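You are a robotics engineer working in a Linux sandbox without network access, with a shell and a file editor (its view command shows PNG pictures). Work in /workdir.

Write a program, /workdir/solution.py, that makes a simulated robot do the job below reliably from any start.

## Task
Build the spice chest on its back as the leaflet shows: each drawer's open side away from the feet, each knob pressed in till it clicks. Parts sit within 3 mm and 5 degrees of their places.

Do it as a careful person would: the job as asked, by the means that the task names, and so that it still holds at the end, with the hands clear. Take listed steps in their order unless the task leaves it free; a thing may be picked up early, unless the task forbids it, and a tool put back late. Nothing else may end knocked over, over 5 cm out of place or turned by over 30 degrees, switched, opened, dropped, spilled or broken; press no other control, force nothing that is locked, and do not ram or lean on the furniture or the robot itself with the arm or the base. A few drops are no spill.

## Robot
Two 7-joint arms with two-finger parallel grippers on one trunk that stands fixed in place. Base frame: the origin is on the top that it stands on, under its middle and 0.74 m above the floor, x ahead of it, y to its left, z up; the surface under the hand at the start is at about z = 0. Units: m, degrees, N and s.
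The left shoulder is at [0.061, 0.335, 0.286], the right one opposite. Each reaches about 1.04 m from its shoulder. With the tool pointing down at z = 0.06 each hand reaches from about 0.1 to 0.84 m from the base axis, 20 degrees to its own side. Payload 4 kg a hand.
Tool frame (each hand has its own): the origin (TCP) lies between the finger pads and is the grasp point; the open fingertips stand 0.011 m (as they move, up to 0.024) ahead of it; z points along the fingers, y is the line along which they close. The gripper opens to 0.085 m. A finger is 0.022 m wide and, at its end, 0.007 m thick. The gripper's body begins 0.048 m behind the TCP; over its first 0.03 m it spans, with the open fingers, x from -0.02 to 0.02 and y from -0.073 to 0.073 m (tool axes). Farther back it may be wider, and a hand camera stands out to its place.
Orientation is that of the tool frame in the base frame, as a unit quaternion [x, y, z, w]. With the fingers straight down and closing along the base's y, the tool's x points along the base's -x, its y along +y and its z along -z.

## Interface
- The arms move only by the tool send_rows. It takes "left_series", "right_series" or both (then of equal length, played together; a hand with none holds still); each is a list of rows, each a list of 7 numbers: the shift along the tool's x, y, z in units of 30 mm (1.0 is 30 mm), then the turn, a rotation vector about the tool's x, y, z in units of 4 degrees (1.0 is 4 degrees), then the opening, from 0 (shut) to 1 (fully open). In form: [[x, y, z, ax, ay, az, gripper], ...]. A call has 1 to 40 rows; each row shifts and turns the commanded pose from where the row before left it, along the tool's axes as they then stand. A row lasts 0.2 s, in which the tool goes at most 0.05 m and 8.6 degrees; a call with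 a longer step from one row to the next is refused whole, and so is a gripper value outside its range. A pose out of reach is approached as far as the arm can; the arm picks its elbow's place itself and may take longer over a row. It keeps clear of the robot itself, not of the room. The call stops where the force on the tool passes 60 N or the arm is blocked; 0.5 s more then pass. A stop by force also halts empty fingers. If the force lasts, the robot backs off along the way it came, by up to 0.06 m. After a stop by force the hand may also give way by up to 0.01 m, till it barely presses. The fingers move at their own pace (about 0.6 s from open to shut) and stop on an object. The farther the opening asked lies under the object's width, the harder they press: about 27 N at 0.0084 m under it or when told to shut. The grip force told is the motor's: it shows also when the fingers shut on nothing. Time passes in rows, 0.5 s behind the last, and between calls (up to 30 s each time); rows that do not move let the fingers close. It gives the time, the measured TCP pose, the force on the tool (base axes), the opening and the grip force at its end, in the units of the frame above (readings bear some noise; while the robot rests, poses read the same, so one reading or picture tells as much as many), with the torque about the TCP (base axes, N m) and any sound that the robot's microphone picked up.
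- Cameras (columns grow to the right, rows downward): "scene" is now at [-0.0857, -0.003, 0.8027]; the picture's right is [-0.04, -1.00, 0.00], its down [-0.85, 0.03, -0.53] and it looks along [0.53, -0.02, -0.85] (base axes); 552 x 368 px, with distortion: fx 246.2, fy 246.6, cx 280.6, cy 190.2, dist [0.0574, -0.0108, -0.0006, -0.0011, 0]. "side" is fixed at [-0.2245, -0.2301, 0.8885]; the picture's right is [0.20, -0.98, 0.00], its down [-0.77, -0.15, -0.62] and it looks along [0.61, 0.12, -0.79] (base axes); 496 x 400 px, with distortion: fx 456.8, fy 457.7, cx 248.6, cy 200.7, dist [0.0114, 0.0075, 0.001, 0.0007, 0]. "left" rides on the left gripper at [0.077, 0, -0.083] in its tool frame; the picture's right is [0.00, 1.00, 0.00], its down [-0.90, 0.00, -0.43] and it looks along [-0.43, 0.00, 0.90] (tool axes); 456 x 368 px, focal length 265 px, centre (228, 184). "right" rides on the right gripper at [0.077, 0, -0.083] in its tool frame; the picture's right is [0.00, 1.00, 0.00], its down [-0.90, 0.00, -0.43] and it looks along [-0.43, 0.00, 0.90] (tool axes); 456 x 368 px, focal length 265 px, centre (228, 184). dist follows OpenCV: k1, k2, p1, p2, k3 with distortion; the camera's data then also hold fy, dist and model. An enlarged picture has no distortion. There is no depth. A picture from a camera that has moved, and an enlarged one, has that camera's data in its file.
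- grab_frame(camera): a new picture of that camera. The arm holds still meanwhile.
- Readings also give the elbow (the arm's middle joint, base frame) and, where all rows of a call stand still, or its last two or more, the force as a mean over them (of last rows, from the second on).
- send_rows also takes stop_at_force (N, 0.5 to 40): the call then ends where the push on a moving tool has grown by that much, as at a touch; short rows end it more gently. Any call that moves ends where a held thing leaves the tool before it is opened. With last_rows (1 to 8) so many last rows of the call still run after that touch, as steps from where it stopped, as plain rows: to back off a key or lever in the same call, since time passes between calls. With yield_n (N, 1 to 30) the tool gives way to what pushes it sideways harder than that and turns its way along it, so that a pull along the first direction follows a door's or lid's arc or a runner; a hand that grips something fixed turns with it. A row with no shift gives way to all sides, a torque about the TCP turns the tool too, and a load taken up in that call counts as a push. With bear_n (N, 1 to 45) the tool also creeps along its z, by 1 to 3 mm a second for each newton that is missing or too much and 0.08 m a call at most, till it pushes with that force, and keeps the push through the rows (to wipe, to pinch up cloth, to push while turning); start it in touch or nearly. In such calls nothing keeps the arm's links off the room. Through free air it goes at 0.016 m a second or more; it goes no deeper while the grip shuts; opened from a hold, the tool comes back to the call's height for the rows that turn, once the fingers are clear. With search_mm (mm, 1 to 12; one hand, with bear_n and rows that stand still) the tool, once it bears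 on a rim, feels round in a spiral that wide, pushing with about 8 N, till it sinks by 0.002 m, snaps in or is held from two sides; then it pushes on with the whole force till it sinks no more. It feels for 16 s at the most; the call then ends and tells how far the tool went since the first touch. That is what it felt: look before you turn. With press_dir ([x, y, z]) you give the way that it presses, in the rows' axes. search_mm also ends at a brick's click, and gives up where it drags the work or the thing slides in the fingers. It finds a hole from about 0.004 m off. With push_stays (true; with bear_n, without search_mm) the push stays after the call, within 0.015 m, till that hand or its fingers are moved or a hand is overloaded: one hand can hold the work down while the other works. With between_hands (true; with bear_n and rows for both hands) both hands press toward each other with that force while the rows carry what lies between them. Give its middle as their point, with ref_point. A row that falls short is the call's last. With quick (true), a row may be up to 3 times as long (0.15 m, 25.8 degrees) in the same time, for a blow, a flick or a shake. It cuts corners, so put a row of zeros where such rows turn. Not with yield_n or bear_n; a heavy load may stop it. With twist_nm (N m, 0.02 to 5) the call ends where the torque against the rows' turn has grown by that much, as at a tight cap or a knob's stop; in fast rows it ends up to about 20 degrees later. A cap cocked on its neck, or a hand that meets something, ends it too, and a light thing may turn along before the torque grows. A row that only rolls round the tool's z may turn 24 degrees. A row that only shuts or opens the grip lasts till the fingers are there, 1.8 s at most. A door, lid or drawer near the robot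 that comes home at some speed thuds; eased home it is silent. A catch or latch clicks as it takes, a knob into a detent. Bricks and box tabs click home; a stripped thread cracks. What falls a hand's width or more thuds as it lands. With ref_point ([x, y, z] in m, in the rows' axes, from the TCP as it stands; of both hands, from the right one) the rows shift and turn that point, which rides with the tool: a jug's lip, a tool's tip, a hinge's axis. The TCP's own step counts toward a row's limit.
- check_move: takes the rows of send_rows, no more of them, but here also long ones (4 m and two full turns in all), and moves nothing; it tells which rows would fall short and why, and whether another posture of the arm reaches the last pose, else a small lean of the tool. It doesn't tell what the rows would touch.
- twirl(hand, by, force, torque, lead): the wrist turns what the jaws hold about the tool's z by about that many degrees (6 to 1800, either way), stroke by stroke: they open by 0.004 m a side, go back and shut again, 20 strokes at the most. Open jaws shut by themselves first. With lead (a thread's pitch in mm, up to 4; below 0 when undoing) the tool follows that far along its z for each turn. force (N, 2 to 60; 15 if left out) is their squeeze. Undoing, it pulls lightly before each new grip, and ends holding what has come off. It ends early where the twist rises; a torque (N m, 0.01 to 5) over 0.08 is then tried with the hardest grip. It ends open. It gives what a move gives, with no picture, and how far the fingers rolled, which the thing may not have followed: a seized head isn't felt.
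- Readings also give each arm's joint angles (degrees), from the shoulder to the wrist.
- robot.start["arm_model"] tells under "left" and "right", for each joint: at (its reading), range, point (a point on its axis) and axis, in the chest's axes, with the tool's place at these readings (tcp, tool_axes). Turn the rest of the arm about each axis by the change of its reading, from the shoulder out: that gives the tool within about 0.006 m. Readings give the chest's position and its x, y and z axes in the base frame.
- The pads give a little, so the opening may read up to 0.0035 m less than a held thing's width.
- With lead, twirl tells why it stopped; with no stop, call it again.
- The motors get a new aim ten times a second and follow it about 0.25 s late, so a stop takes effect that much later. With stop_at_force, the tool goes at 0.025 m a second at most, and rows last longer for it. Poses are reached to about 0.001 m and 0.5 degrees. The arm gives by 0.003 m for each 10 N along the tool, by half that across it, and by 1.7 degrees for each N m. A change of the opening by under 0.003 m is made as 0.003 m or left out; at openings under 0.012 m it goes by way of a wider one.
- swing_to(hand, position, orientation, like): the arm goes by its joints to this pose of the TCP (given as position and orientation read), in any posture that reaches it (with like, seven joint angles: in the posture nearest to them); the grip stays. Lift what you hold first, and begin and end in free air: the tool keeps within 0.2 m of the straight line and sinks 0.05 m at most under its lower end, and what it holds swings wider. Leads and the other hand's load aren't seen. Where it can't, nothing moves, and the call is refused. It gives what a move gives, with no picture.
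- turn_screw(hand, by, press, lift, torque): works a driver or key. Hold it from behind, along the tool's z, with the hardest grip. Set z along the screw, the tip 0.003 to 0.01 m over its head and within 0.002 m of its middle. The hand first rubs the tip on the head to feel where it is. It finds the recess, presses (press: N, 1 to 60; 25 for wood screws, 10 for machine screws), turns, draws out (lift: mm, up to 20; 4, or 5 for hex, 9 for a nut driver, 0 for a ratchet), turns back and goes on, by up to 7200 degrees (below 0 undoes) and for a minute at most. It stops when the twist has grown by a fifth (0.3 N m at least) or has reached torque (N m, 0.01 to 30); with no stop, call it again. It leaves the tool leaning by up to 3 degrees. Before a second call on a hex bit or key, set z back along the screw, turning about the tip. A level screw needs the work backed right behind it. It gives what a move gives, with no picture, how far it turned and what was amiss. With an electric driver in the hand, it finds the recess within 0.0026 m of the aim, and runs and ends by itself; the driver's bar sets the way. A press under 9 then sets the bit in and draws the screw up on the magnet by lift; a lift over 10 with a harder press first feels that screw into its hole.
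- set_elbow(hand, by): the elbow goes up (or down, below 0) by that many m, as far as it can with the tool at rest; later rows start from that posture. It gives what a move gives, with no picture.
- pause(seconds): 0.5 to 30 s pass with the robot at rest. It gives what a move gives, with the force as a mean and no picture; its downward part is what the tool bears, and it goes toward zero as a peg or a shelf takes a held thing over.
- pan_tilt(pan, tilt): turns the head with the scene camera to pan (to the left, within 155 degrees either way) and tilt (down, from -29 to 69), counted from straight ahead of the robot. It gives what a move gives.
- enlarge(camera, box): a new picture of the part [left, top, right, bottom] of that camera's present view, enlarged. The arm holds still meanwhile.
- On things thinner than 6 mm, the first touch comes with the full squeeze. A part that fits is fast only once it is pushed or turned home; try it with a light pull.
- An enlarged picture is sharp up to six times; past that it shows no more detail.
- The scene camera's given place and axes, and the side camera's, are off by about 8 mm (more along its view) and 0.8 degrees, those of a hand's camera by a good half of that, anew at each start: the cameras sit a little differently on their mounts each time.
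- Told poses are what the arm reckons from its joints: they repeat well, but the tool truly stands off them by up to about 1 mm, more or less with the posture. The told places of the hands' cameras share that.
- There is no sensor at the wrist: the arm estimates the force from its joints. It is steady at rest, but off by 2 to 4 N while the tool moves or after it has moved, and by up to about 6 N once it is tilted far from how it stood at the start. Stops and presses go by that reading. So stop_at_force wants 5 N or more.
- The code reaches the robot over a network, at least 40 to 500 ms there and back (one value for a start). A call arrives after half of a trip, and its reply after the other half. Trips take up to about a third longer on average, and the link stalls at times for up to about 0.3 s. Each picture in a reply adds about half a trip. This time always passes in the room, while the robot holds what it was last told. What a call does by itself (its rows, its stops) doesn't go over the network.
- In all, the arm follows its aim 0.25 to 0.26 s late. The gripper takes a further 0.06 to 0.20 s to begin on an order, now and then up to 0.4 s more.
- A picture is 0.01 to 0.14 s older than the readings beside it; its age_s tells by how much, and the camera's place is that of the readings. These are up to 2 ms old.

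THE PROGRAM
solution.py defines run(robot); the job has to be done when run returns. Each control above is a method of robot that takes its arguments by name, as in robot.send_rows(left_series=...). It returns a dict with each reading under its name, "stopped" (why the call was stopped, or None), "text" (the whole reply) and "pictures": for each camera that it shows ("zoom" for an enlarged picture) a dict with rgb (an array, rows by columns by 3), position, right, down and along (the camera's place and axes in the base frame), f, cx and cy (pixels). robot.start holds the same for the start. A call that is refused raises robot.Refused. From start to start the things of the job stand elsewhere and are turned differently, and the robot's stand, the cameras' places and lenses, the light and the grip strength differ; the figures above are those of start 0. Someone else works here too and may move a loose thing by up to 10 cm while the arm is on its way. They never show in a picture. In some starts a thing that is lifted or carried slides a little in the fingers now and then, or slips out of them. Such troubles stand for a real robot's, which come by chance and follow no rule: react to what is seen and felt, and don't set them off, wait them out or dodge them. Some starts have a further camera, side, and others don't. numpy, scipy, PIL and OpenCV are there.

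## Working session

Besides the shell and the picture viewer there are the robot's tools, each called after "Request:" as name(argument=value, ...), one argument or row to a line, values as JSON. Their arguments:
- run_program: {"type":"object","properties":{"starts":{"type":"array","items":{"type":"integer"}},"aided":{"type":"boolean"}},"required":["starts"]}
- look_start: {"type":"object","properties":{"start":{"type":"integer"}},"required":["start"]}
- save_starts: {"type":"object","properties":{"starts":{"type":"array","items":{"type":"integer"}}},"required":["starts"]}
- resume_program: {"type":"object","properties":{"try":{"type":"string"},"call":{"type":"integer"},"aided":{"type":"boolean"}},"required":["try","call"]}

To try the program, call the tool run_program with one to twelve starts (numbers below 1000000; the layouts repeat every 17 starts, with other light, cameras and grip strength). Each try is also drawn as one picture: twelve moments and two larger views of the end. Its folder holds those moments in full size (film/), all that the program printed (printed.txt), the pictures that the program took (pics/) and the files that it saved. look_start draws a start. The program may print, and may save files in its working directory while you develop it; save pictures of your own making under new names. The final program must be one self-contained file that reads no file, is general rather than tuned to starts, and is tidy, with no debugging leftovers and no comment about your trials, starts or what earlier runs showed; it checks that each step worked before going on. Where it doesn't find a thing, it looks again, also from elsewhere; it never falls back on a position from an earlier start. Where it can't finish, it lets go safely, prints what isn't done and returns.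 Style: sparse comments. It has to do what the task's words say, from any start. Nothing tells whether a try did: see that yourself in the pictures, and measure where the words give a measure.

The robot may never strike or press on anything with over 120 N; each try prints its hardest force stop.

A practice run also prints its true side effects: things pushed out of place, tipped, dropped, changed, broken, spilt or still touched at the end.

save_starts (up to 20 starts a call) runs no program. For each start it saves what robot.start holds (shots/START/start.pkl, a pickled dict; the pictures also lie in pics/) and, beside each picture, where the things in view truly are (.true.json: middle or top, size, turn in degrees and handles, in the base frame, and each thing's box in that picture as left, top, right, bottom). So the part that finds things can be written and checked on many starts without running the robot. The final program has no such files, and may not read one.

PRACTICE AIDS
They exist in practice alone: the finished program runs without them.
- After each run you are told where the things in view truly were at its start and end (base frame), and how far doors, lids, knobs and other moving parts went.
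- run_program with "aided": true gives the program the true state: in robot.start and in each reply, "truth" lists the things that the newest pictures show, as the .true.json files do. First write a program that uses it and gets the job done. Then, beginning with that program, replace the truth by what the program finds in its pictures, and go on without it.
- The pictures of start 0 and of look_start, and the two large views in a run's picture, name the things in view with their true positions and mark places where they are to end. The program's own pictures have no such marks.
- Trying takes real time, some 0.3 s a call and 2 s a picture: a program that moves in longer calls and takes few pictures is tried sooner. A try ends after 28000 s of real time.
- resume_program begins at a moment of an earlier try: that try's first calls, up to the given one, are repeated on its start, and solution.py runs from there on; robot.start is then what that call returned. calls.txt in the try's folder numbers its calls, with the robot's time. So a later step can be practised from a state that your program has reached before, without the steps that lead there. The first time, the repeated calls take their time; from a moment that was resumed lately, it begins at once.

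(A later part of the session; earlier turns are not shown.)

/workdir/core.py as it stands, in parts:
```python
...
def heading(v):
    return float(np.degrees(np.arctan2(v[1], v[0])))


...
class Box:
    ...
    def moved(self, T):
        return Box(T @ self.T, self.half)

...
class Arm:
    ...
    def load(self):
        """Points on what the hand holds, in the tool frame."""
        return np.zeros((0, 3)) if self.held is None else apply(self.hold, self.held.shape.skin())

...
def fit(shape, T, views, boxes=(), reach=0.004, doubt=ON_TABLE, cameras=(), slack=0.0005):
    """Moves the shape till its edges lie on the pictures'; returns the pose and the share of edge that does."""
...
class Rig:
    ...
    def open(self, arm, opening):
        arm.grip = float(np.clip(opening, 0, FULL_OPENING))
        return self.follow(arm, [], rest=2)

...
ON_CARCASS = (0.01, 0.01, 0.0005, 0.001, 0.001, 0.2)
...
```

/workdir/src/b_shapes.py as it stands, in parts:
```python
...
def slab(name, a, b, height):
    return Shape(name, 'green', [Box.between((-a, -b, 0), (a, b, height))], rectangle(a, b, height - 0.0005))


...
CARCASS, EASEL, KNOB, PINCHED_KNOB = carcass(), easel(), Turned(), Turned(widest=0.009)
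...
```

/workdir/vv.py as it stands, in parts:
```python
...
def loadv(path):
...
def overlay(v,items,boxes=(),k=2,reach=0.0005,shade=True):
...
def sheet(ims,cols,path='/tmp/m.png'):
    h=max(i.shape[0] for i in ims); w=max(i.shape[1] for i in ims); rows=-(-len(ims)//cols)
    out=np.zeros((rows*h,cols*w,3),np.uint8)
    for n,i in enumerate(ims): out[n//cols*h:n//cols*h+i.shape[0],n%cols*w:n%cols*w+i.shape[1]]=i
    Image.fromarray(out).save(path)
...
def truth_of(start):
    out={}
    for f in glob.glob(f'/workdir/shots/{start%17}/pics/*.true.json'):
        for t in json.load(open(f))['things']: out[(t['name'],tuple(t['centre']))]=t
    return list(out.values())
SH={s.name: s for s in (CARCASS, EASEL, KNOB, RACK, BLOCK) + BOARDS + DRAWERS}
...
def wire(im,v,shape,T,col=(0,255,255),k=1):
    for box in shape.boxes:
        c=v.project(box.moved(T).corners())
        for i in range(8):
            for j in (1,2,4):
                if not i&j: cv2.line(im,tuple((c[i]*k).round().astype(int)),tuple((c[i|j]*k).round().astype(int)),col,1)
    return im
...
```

View /tmp/m.png

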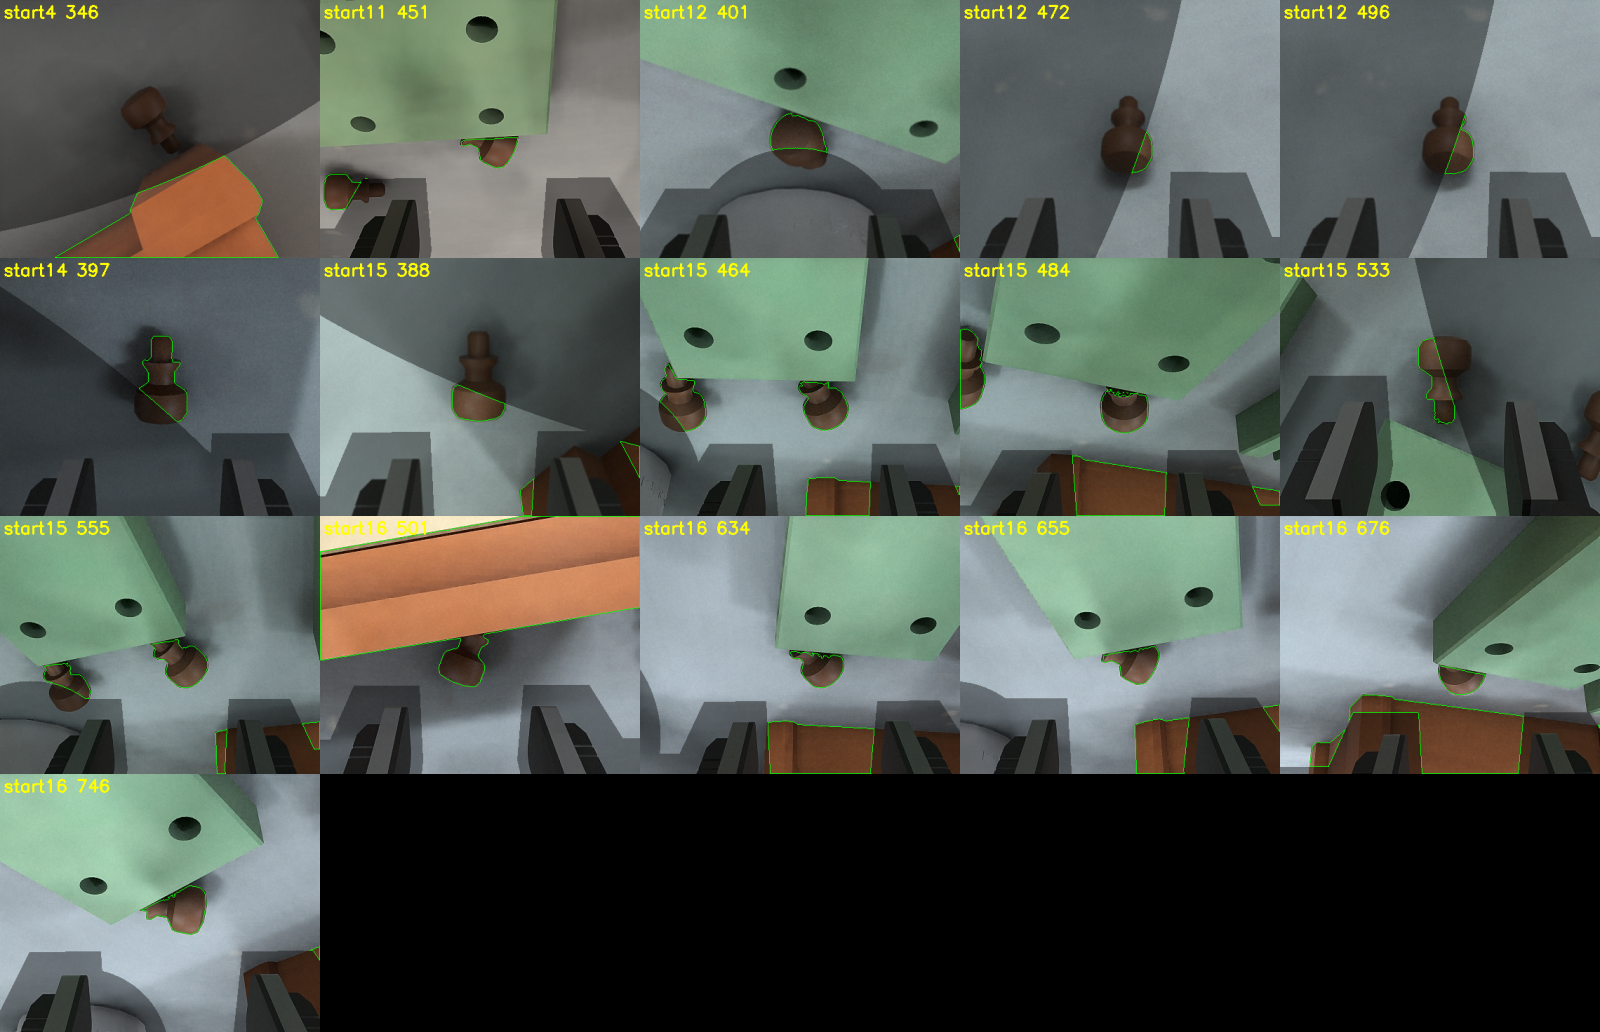

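```bash
cd /workdir; cat > t_block.py <<'E'
from vv import *
np.set_printoptions(suppress=True,precision=1,linewidth=200)
for folder in sys.argv[1:]:
    start=int(folder.split('start')[1]); S=pickle.load(open(f'runs/{folder}/states.pkl','rb'))
    true=[(np.array(t['centre'][:2])*1000,t['yaw']) for t in truth_of(start) if 'block' in t['name']]
    out=[]
    for k in (0,max(S)):
        out+=[[(dd['T'][:2,3]*1000,round(heading(dd['T'][:3,0]))) for nm,dd in pickle.loads(S[k])['things'] if 'block' in nm]]
    print(folder,true,out)
E
python3 t_block.py $(cd runs; ls -d 021* 024* 025* 020*); python3 - <<'E'
import json,glob
for f in glob.glob('/workdir/shots/16/pics/*scene*.true.json'): print([t['name'] for t in json.load(open(f))['things']], list(json.load(open(f)).keys()))
E
```

```text
020_start0 [] [[(array([208.6, -93.8]), 1)], [(array([208.6, -93.8]), 1)]]
020_start3 [] [[(array([222.1, 477.1]), 87)], [(array([223.8, 481.9]), 88)]]
020_start5 [] [[(array([203., 493.]), 90)], [(array([203., 493.]), 90)]]
020_start6 [] [[(array([155.6, 239.2]), 89)], [(array([155.6, 239.2]), 89)]]
021_start2 [] [[(array([223.4, 493.6]), 98)], [(array([226.3, 495.1]), 99)]]
021_start4 [] [[(array([206.6, 491.8]), 90)], [(array([206.6, 491.8]), 90)]]
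021_start7 [] [[(array([205.8, 192.5]), 90)], [(array([205.8, 192.5]), 90)]]
021_start8 [] [[(array([205. , 192.3]), 90)], [(array([205. , 192.3]), 90)]]
024_start1 [] [[(array([224.6, -71.1]), 3)], [(array([224.6, -71.1]), 3)]]
024_start10 [] [[(array([224.2, 484.9]), 83)], [(array([223.4, 484.3]), 83)]]
024_start4 [] [[(array([206.3, 491.2]), 90)], [(array([206.1, 493.6]), 90)]]
024_start9 [] [[(array([ 255.3, -144.8]), 0)], [(array([ 255.3, -144.8]), 0)]]
025_start11 [] [[(array([ 243.8, -155.3]), 175)], [(array([ 241.2, -155.5]), 175)]]
025_start12 [] [[(array([204.6, 391.9]), 90)], [(array([204.5, 396. ]), 90)]]
025_start13 [] [[(array([205.2, 391.8]), 90)], [(array([205.2, 391.8]), 90)]]
025_start14 [] [[(array([205.6, 491.1]), 90)], [(array([205.6, 491.1]), 90)]]
025_start15 [] [[(array([167.5, 511.1]), 94)], [(array([290.6, 487.8]), 85)]]
025_start16 [] [[(array([228. , 495.7]), 90)], [(array([228. , 495.7]), 90)]]
['spice chest carcass', 'single groove shelf', 'double groove shelf', 'wide divider', 'narrow divider', 'long drawer box', 'deep drawer box', 'deep drawer box', 'shallow drawer box', 'shallow drawer box', 'turned walnut knob', 'turned walnut knob', 'turned walnut knob', 'turned walnut knob', 'turned walnut knob', 'turned walnut knob'] ['time_s', 'things']
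```

```bash
cd /workdir; cat > /tmp/e.py <<'E'
from vv import *
ims=[]
for folder,tags in (('025_start16',range(636,650)),('025_start15',range(466,480))):
    d,cams,views=loadv('runs/'+folder); st=pickle.loads(pickle.load(open(f'runs/{folder}/states.pkl','rb'))[9])
    for v in [v for v in views if v.tag in tags][:4]:
        im=overlay(v,[],k=1).copy()
        for nm,dd in st['things']:
            if nm in('knob block','rack','knob'): wire(im,v,SH[nm],dd['T'])
        ims.append(im)
sheet(ims,4)
E
cp /tmp/e.py t_tmp.py; python3 t_tmp.py
```

```text
(no output)
```

View /tmp/m.png

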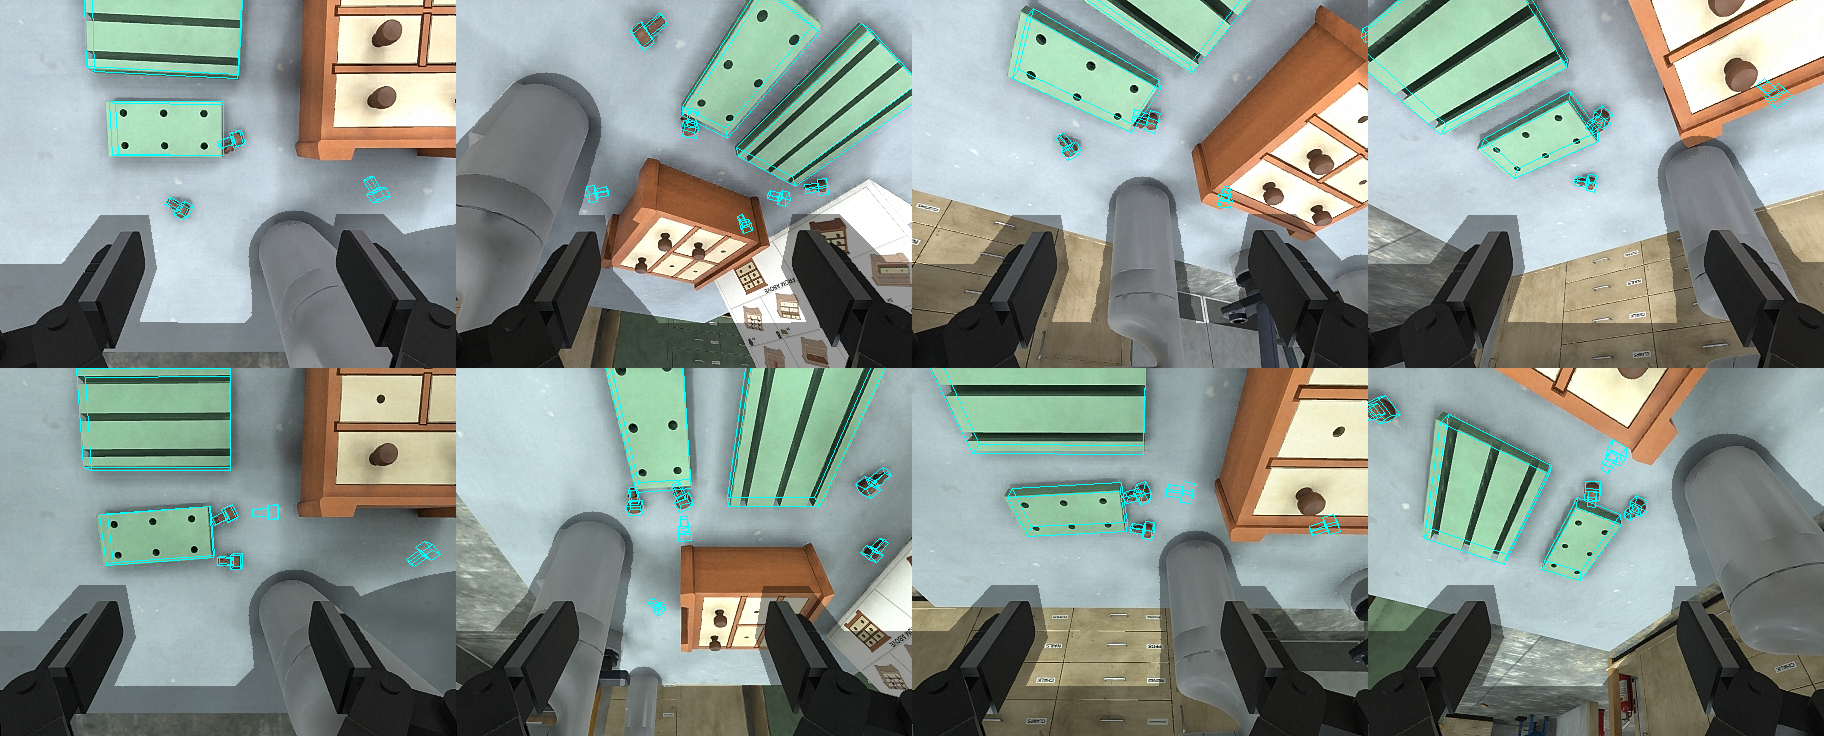

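```bash
cd /workdir; cat > t_tmp.py <<'E'
from vv import *
np.set_printoptions(suppress=True,precision=1,linewidth=200)
ims=[]
for folder,tags in (('025_start16',range(636,670)),('025_start15',range(466,503)),('025_start11',range(452,465))):
    d,cams,views=loadv('runs/'+folder); st=pickle.loads(pickle.load(open(f'runs/{folder}/states.pkl','rb'))[9])
    vs=[v for v in views if v.tag in tags and v.f<270][:8]
    for name,(a,b) in (('knob block',(.07,.033)),('rack',(.0915,.057))):
        T=[dd['T'] for nm,dd in st['things'] if nm==name][0]; boxes=[bx.moved(st['things'][1][1]['T']) for bx in CARCASS.boxes]
        res=[]
        for h in (.016,.02,.024,.028,.032,.036):
            for da,db in itertools.product((-.004,-.002,0,.002),(-.003,-.0015,0,.0015)):
                sh=slab('x',a+da,b+db,h); T2,share=fit(sh,T,vs,boxes,0.006,slack=0.0007); res.append((round(share,2),h,round(a+da,4),round(b+db,4),T2))
        res.sort(key=lambda r:-r[0]); print(folder,name,[r[:4] for r in res[:4]])
        if name!='rack':
            _,h,a,b,T2=res[0]
            for v in vs[1:4]: ims.append(wire(v.rgb.copy(),v,slab('x',a,b,h),T2))
sheet(ims,3)
E
OPENBLAS_NUM_THREADS=1 python3 t_tmp.py | sed 's/np.float64//g'
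```

```text
025_start16 knob block [((0.72), 0.016, 0.072, 0.0345), ((0.63), 0.016, 0.07, 0.0345), ((0.62), 0.016, 0.068, 0.0345), ((0.61), 0.016, 0.066, 0.0345)]
025_start16 rack [((0.82), 0.02, 0.0915, 0.057), ((0.76), 0.02, 0.0915, 0.054), ((0.76), 0.02, 0.0915, 0.0585), ((0.74), 0.02, 0.0935, 0.057)]
025_start15 knob block [((0.68), 0.016, 0.072, 0.033), ((0.67), 0.016, 0.072, 0.0345), ((0.67), 0.02, 0.072, 0.033), ((0.66), 0.02, 0.07, 0.033)]
025_start15 rack [((0.76), 0.02, 0.0915, 0.057), ((0.74), 0.02, 0.0915, 0.0585), ((0.7), 0.02, 0.0915, 0.054), ((0.7), 0.02, 0.0915, 0.0555)]
025_start11 knob block [((0.69), 0.02, 0.072, 0.033), ((0.67), 0.016, 0.072, 0.0345), ((0.66), 0.016, 0.072, 0.033), ((0.66), 0.02, 0.07, 0.033)]
025_start11 rack [((0.84), 0.02, 0.0915, 0.057), ((0.79), 0.02, 0.0915, 0.0585), ((0.76), 0.02, 0.0935, 0.057), ((0.75), 0.02, 0.0875, 0.057)]
```

View /tmp/m.png

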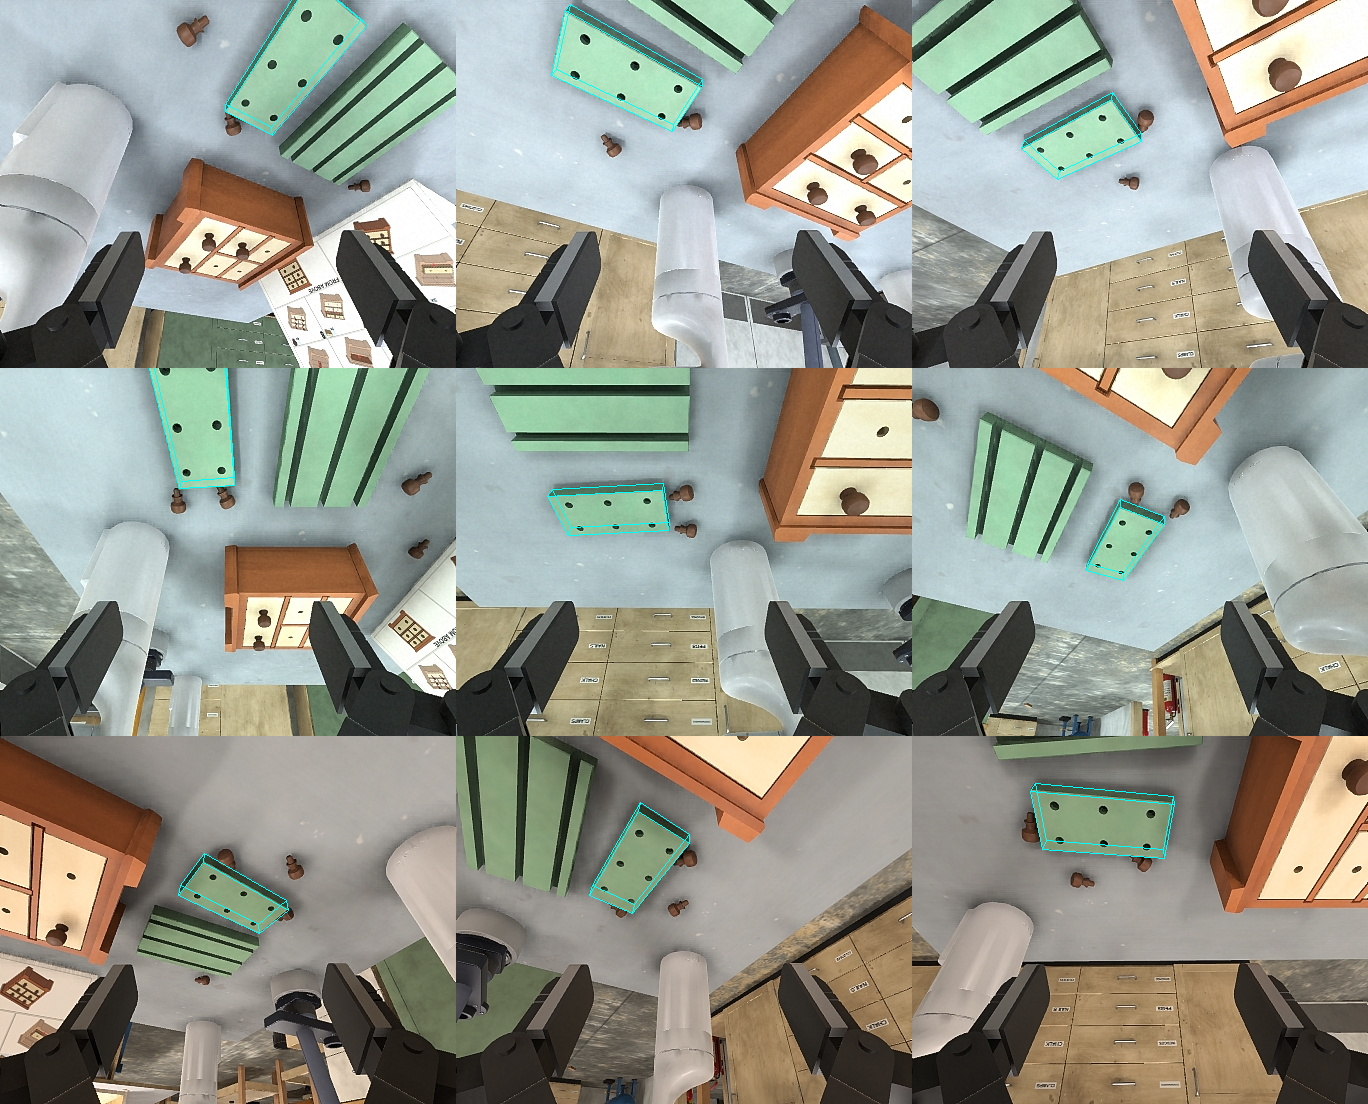

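```bash
cd /workdir; sed -i "s/(('knob block',(.07,.033)),('rack',(.0915,.057)))/(('knob block',(.075,.034)),)/; s/for h in (.016,.02,.024,.028,.032,.036)/for h in (.012,.014,.015,.016,.017,.018,.02)/; s/itertools.product((-.004,-.002,0,.002),(-.003,-.0015,0,.0015))/itertools.product((-.003,-.002,-.001,0,.001,.002),(-.001,0,.001,.002))/" t_tmp.py; OPENBLAS_NUM_THREADS=1 python3 t_tmp.py | sed 's/np.float64//g'
```

```text
025_start16 knob block [((0.88), 0.017, 0.072, 0.034), ((0.87), 0.018, 0.072, 0.034), ((0.85), 0.016, 0.072, 0.034), ((0.82), 0.017, 0.076, 0.034)]
025_start15 knob block [((0.96), 0.017, 0.072, 0.034), ((0.94), 0.018, 0.072, 0.034), ((0.88), 0.016, 0.072, 0.034), ((0.88), 0.017, 0.076, 0.034)]
025_start11 knob block [((0.92), 0.017, 0.072, 0.034), ((0.89), 0.018, 0.072, 0.034), ((0.86), 0.018, 0.075, 0.034), ((0.84), 0.017, 0.075, 0.034)]
```

```bash
cd /workdir; sed -n '/step 8/,/step 9/p' runs/024_start1/log.txt | grep -v "  call\|near" | cut -c1-125 | head -48; cat > t_tmp.py <<'E'
from vv import *
ims=[]
for folder,tag,step in (('024_start1',467,8),('024_start1',342,8),('025_start11',352,7),('024_start4',306,7),('024_start9',321,7),('024_start9',345,8)):
    d,cams,views=loadv('runs/'+folder); st=pickle.loads(pickle.load(open(f'runs/{folder}/states.pkl','rb'))[step])
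    v=[v for v in views if v.tag==tag][0]; T=st['things'][1][1]['T']
    boxes=[b.moved(dd['T']) for nm,dd in st['things'][2:] if dd['seat'] is not None for b in SH[nm].boxes]
    T,sh=fit(CARCASS,T,[v],boxes,0.002,ON_CARCASS); print(folder,tag,sh)
    ims.append(overlay(v,[(CARCASS,T)],boxes,k=1.4,reach=0.00075))
sheet(ims,3)
E
python3 t_tmp.py
```

```text
[324 807s] step 8
[327 816s] hollow shallow drawer -1 0.9762 0.0091
[327 816s] plan shallow drawer left 5.0 1.0  
[331 822s] sight 0.9533 0.0 [-0.06 -0.07 -0.07 -0.01 -0.01  0.16]
[334 828s] grip 0.078 0.078 [ 0.74  0.65 -0.33  0.16  0.2   0.16]
[339 838s] chest 0.9762 [471.15  -4.07   0.09] 0.4224
[339 838s] hold 1 0.7829 [ 0.61 -0.5  -0.63  0.22 -0.05 -0.14] 0.7829
[342 842s] chest 1.0 [471.1   -4.53   0.1 ] 0.1349
[342 842s] hold 1 0.875 [ 0.35 -5.07 -1.4  -4.1  -0.2  -0.17] 0.6818
[344 844s] above shallow drawer box [  0.6   2.5 128. ] 0.0 4
[345 849s] down -2.6087 [ 1.  -0.4  3.6]
[346 852s] down -2.8087 [-0.3 -1.6 13.8]
[351 865s] chest 0.973 [471.42  -3.82  -0.  ] 0.6222
[352 865s] chest 0.8237 [470.51  -4.4   -0.14] 0.0527
[352 865s] hold 2 0.784 [ 0.79  0.05  0.28 -0.1  -0.54  0.01] 0.784
[355 870s] chest 0.9231 [471.35  -3.91   0.1 ] 0.4616
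[356 870s] chest 0.8255 [470.53  -4.38  -0.06] 0.0694
[356 870s] hold 2 0.8139 [ 0.33  0.06  0.35 -0.04 -0.2   0.02] 0.8139
[360 876s] above shallow drawer box [ -0.4   3.5 127. ] 0.0 4
[361 880s] down -1.8871 [1.  0.6 4.3]
[364 883s] chest 0.92 [471.41  -3.76   0.03] 0.616
[365 883s] chest 0.843 [470.57  -4.29  -0.13] 0.0683
[365 883s] hold 2 0.7951 [-0.12 -0.12  0.09  0.1  -0.08 -0.04] 0.7951
[368 888s] chest 0.8947 [471.22  -4.13   0.13] 0.399
[369 888s] chest 0.8219 [470.57  -4.3   -0.07] 0.0758
[369 888s] hold 2 0.8377 [-0.19  0.02 -0.14  0.    0.11  0.04] 0.8377
[372 893s] above shallow drawer box [  0.6   3.5 127. ] 1.0 4
[373 897s] down -1.568 [ 1.9 -1.   5.5]
[376 900s] chest 0.92 [471.56  -3.97  -0.  ] 0.3853
[377 900s] chest 0.8209 [470.6   -4.29  -0.16] 0.0633
[377 900s] hold 2 0.7886 [ 0.39  0.1  -0.31 -0.09 -0.05 -0.04] 0.7886
[380 905s] chest 0.8919 [471.23  -4.22   0.1 ] 0.2588
[381 905s] chest 0.8219 [470.43  -4.33  -0.07] 0.0615
[381 905s] hold 2 0.7974 [-0.43 -0.01  0.2   0.11  0.16  0.01] 0.7974
[383 909s] above shallow drawer box [ -1.4   2.5 128. ] 0.0 4
[384 913s] down -2.1483 [1.2 0.  4.8]
[385 916s] down -2.4483 [-0.9 -0.7 13.9]
[389 920s] chest 0.96 [471.12  -4.65   0.09] -0.0151
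[390 920s] chest 0.843 [470.58  -4.26  -0.2 ] 0.0656
[390 920s] hold 2 0.8153 [ 0.05  0.23 -0.35  0.16 -0.06  0.12] 0.8153
[393 925s] chest 0.9692 [471.23  -4.14   0.16] 0.1984
[394 925s] chest 0.8219 [470.55  -4.3   -0.05] 0.0559
[394 925s] hold 2 0.8233 [ 0.14 -0.11  0.22 -0.14 -0.05 -0.09] 0.8233
[396 929s] above shallow drawer box [ -0.4   3.5 128. ] 0.0 4
[397 933s] down -2.3544 [ 1.3 -1.3  4.4]
[398 936s] down -2.4544 [-0.7 -2.2 14.5]
[402 940s] chest 1.0 [471.33  -4.03   0.01] 0.5242
[403 940s] chest 0.8264 [470.58  -4.35  -0.09] 0.0327
024_start1 467 0.6349206349206349
024_start1 342 0.6694915254237288
025_start11 352 0.3583617747440273
024_start4 306 0.5051194539249146
024_start9 321 0.6905829596412556
024_start9 345 0.6512455516014235
```

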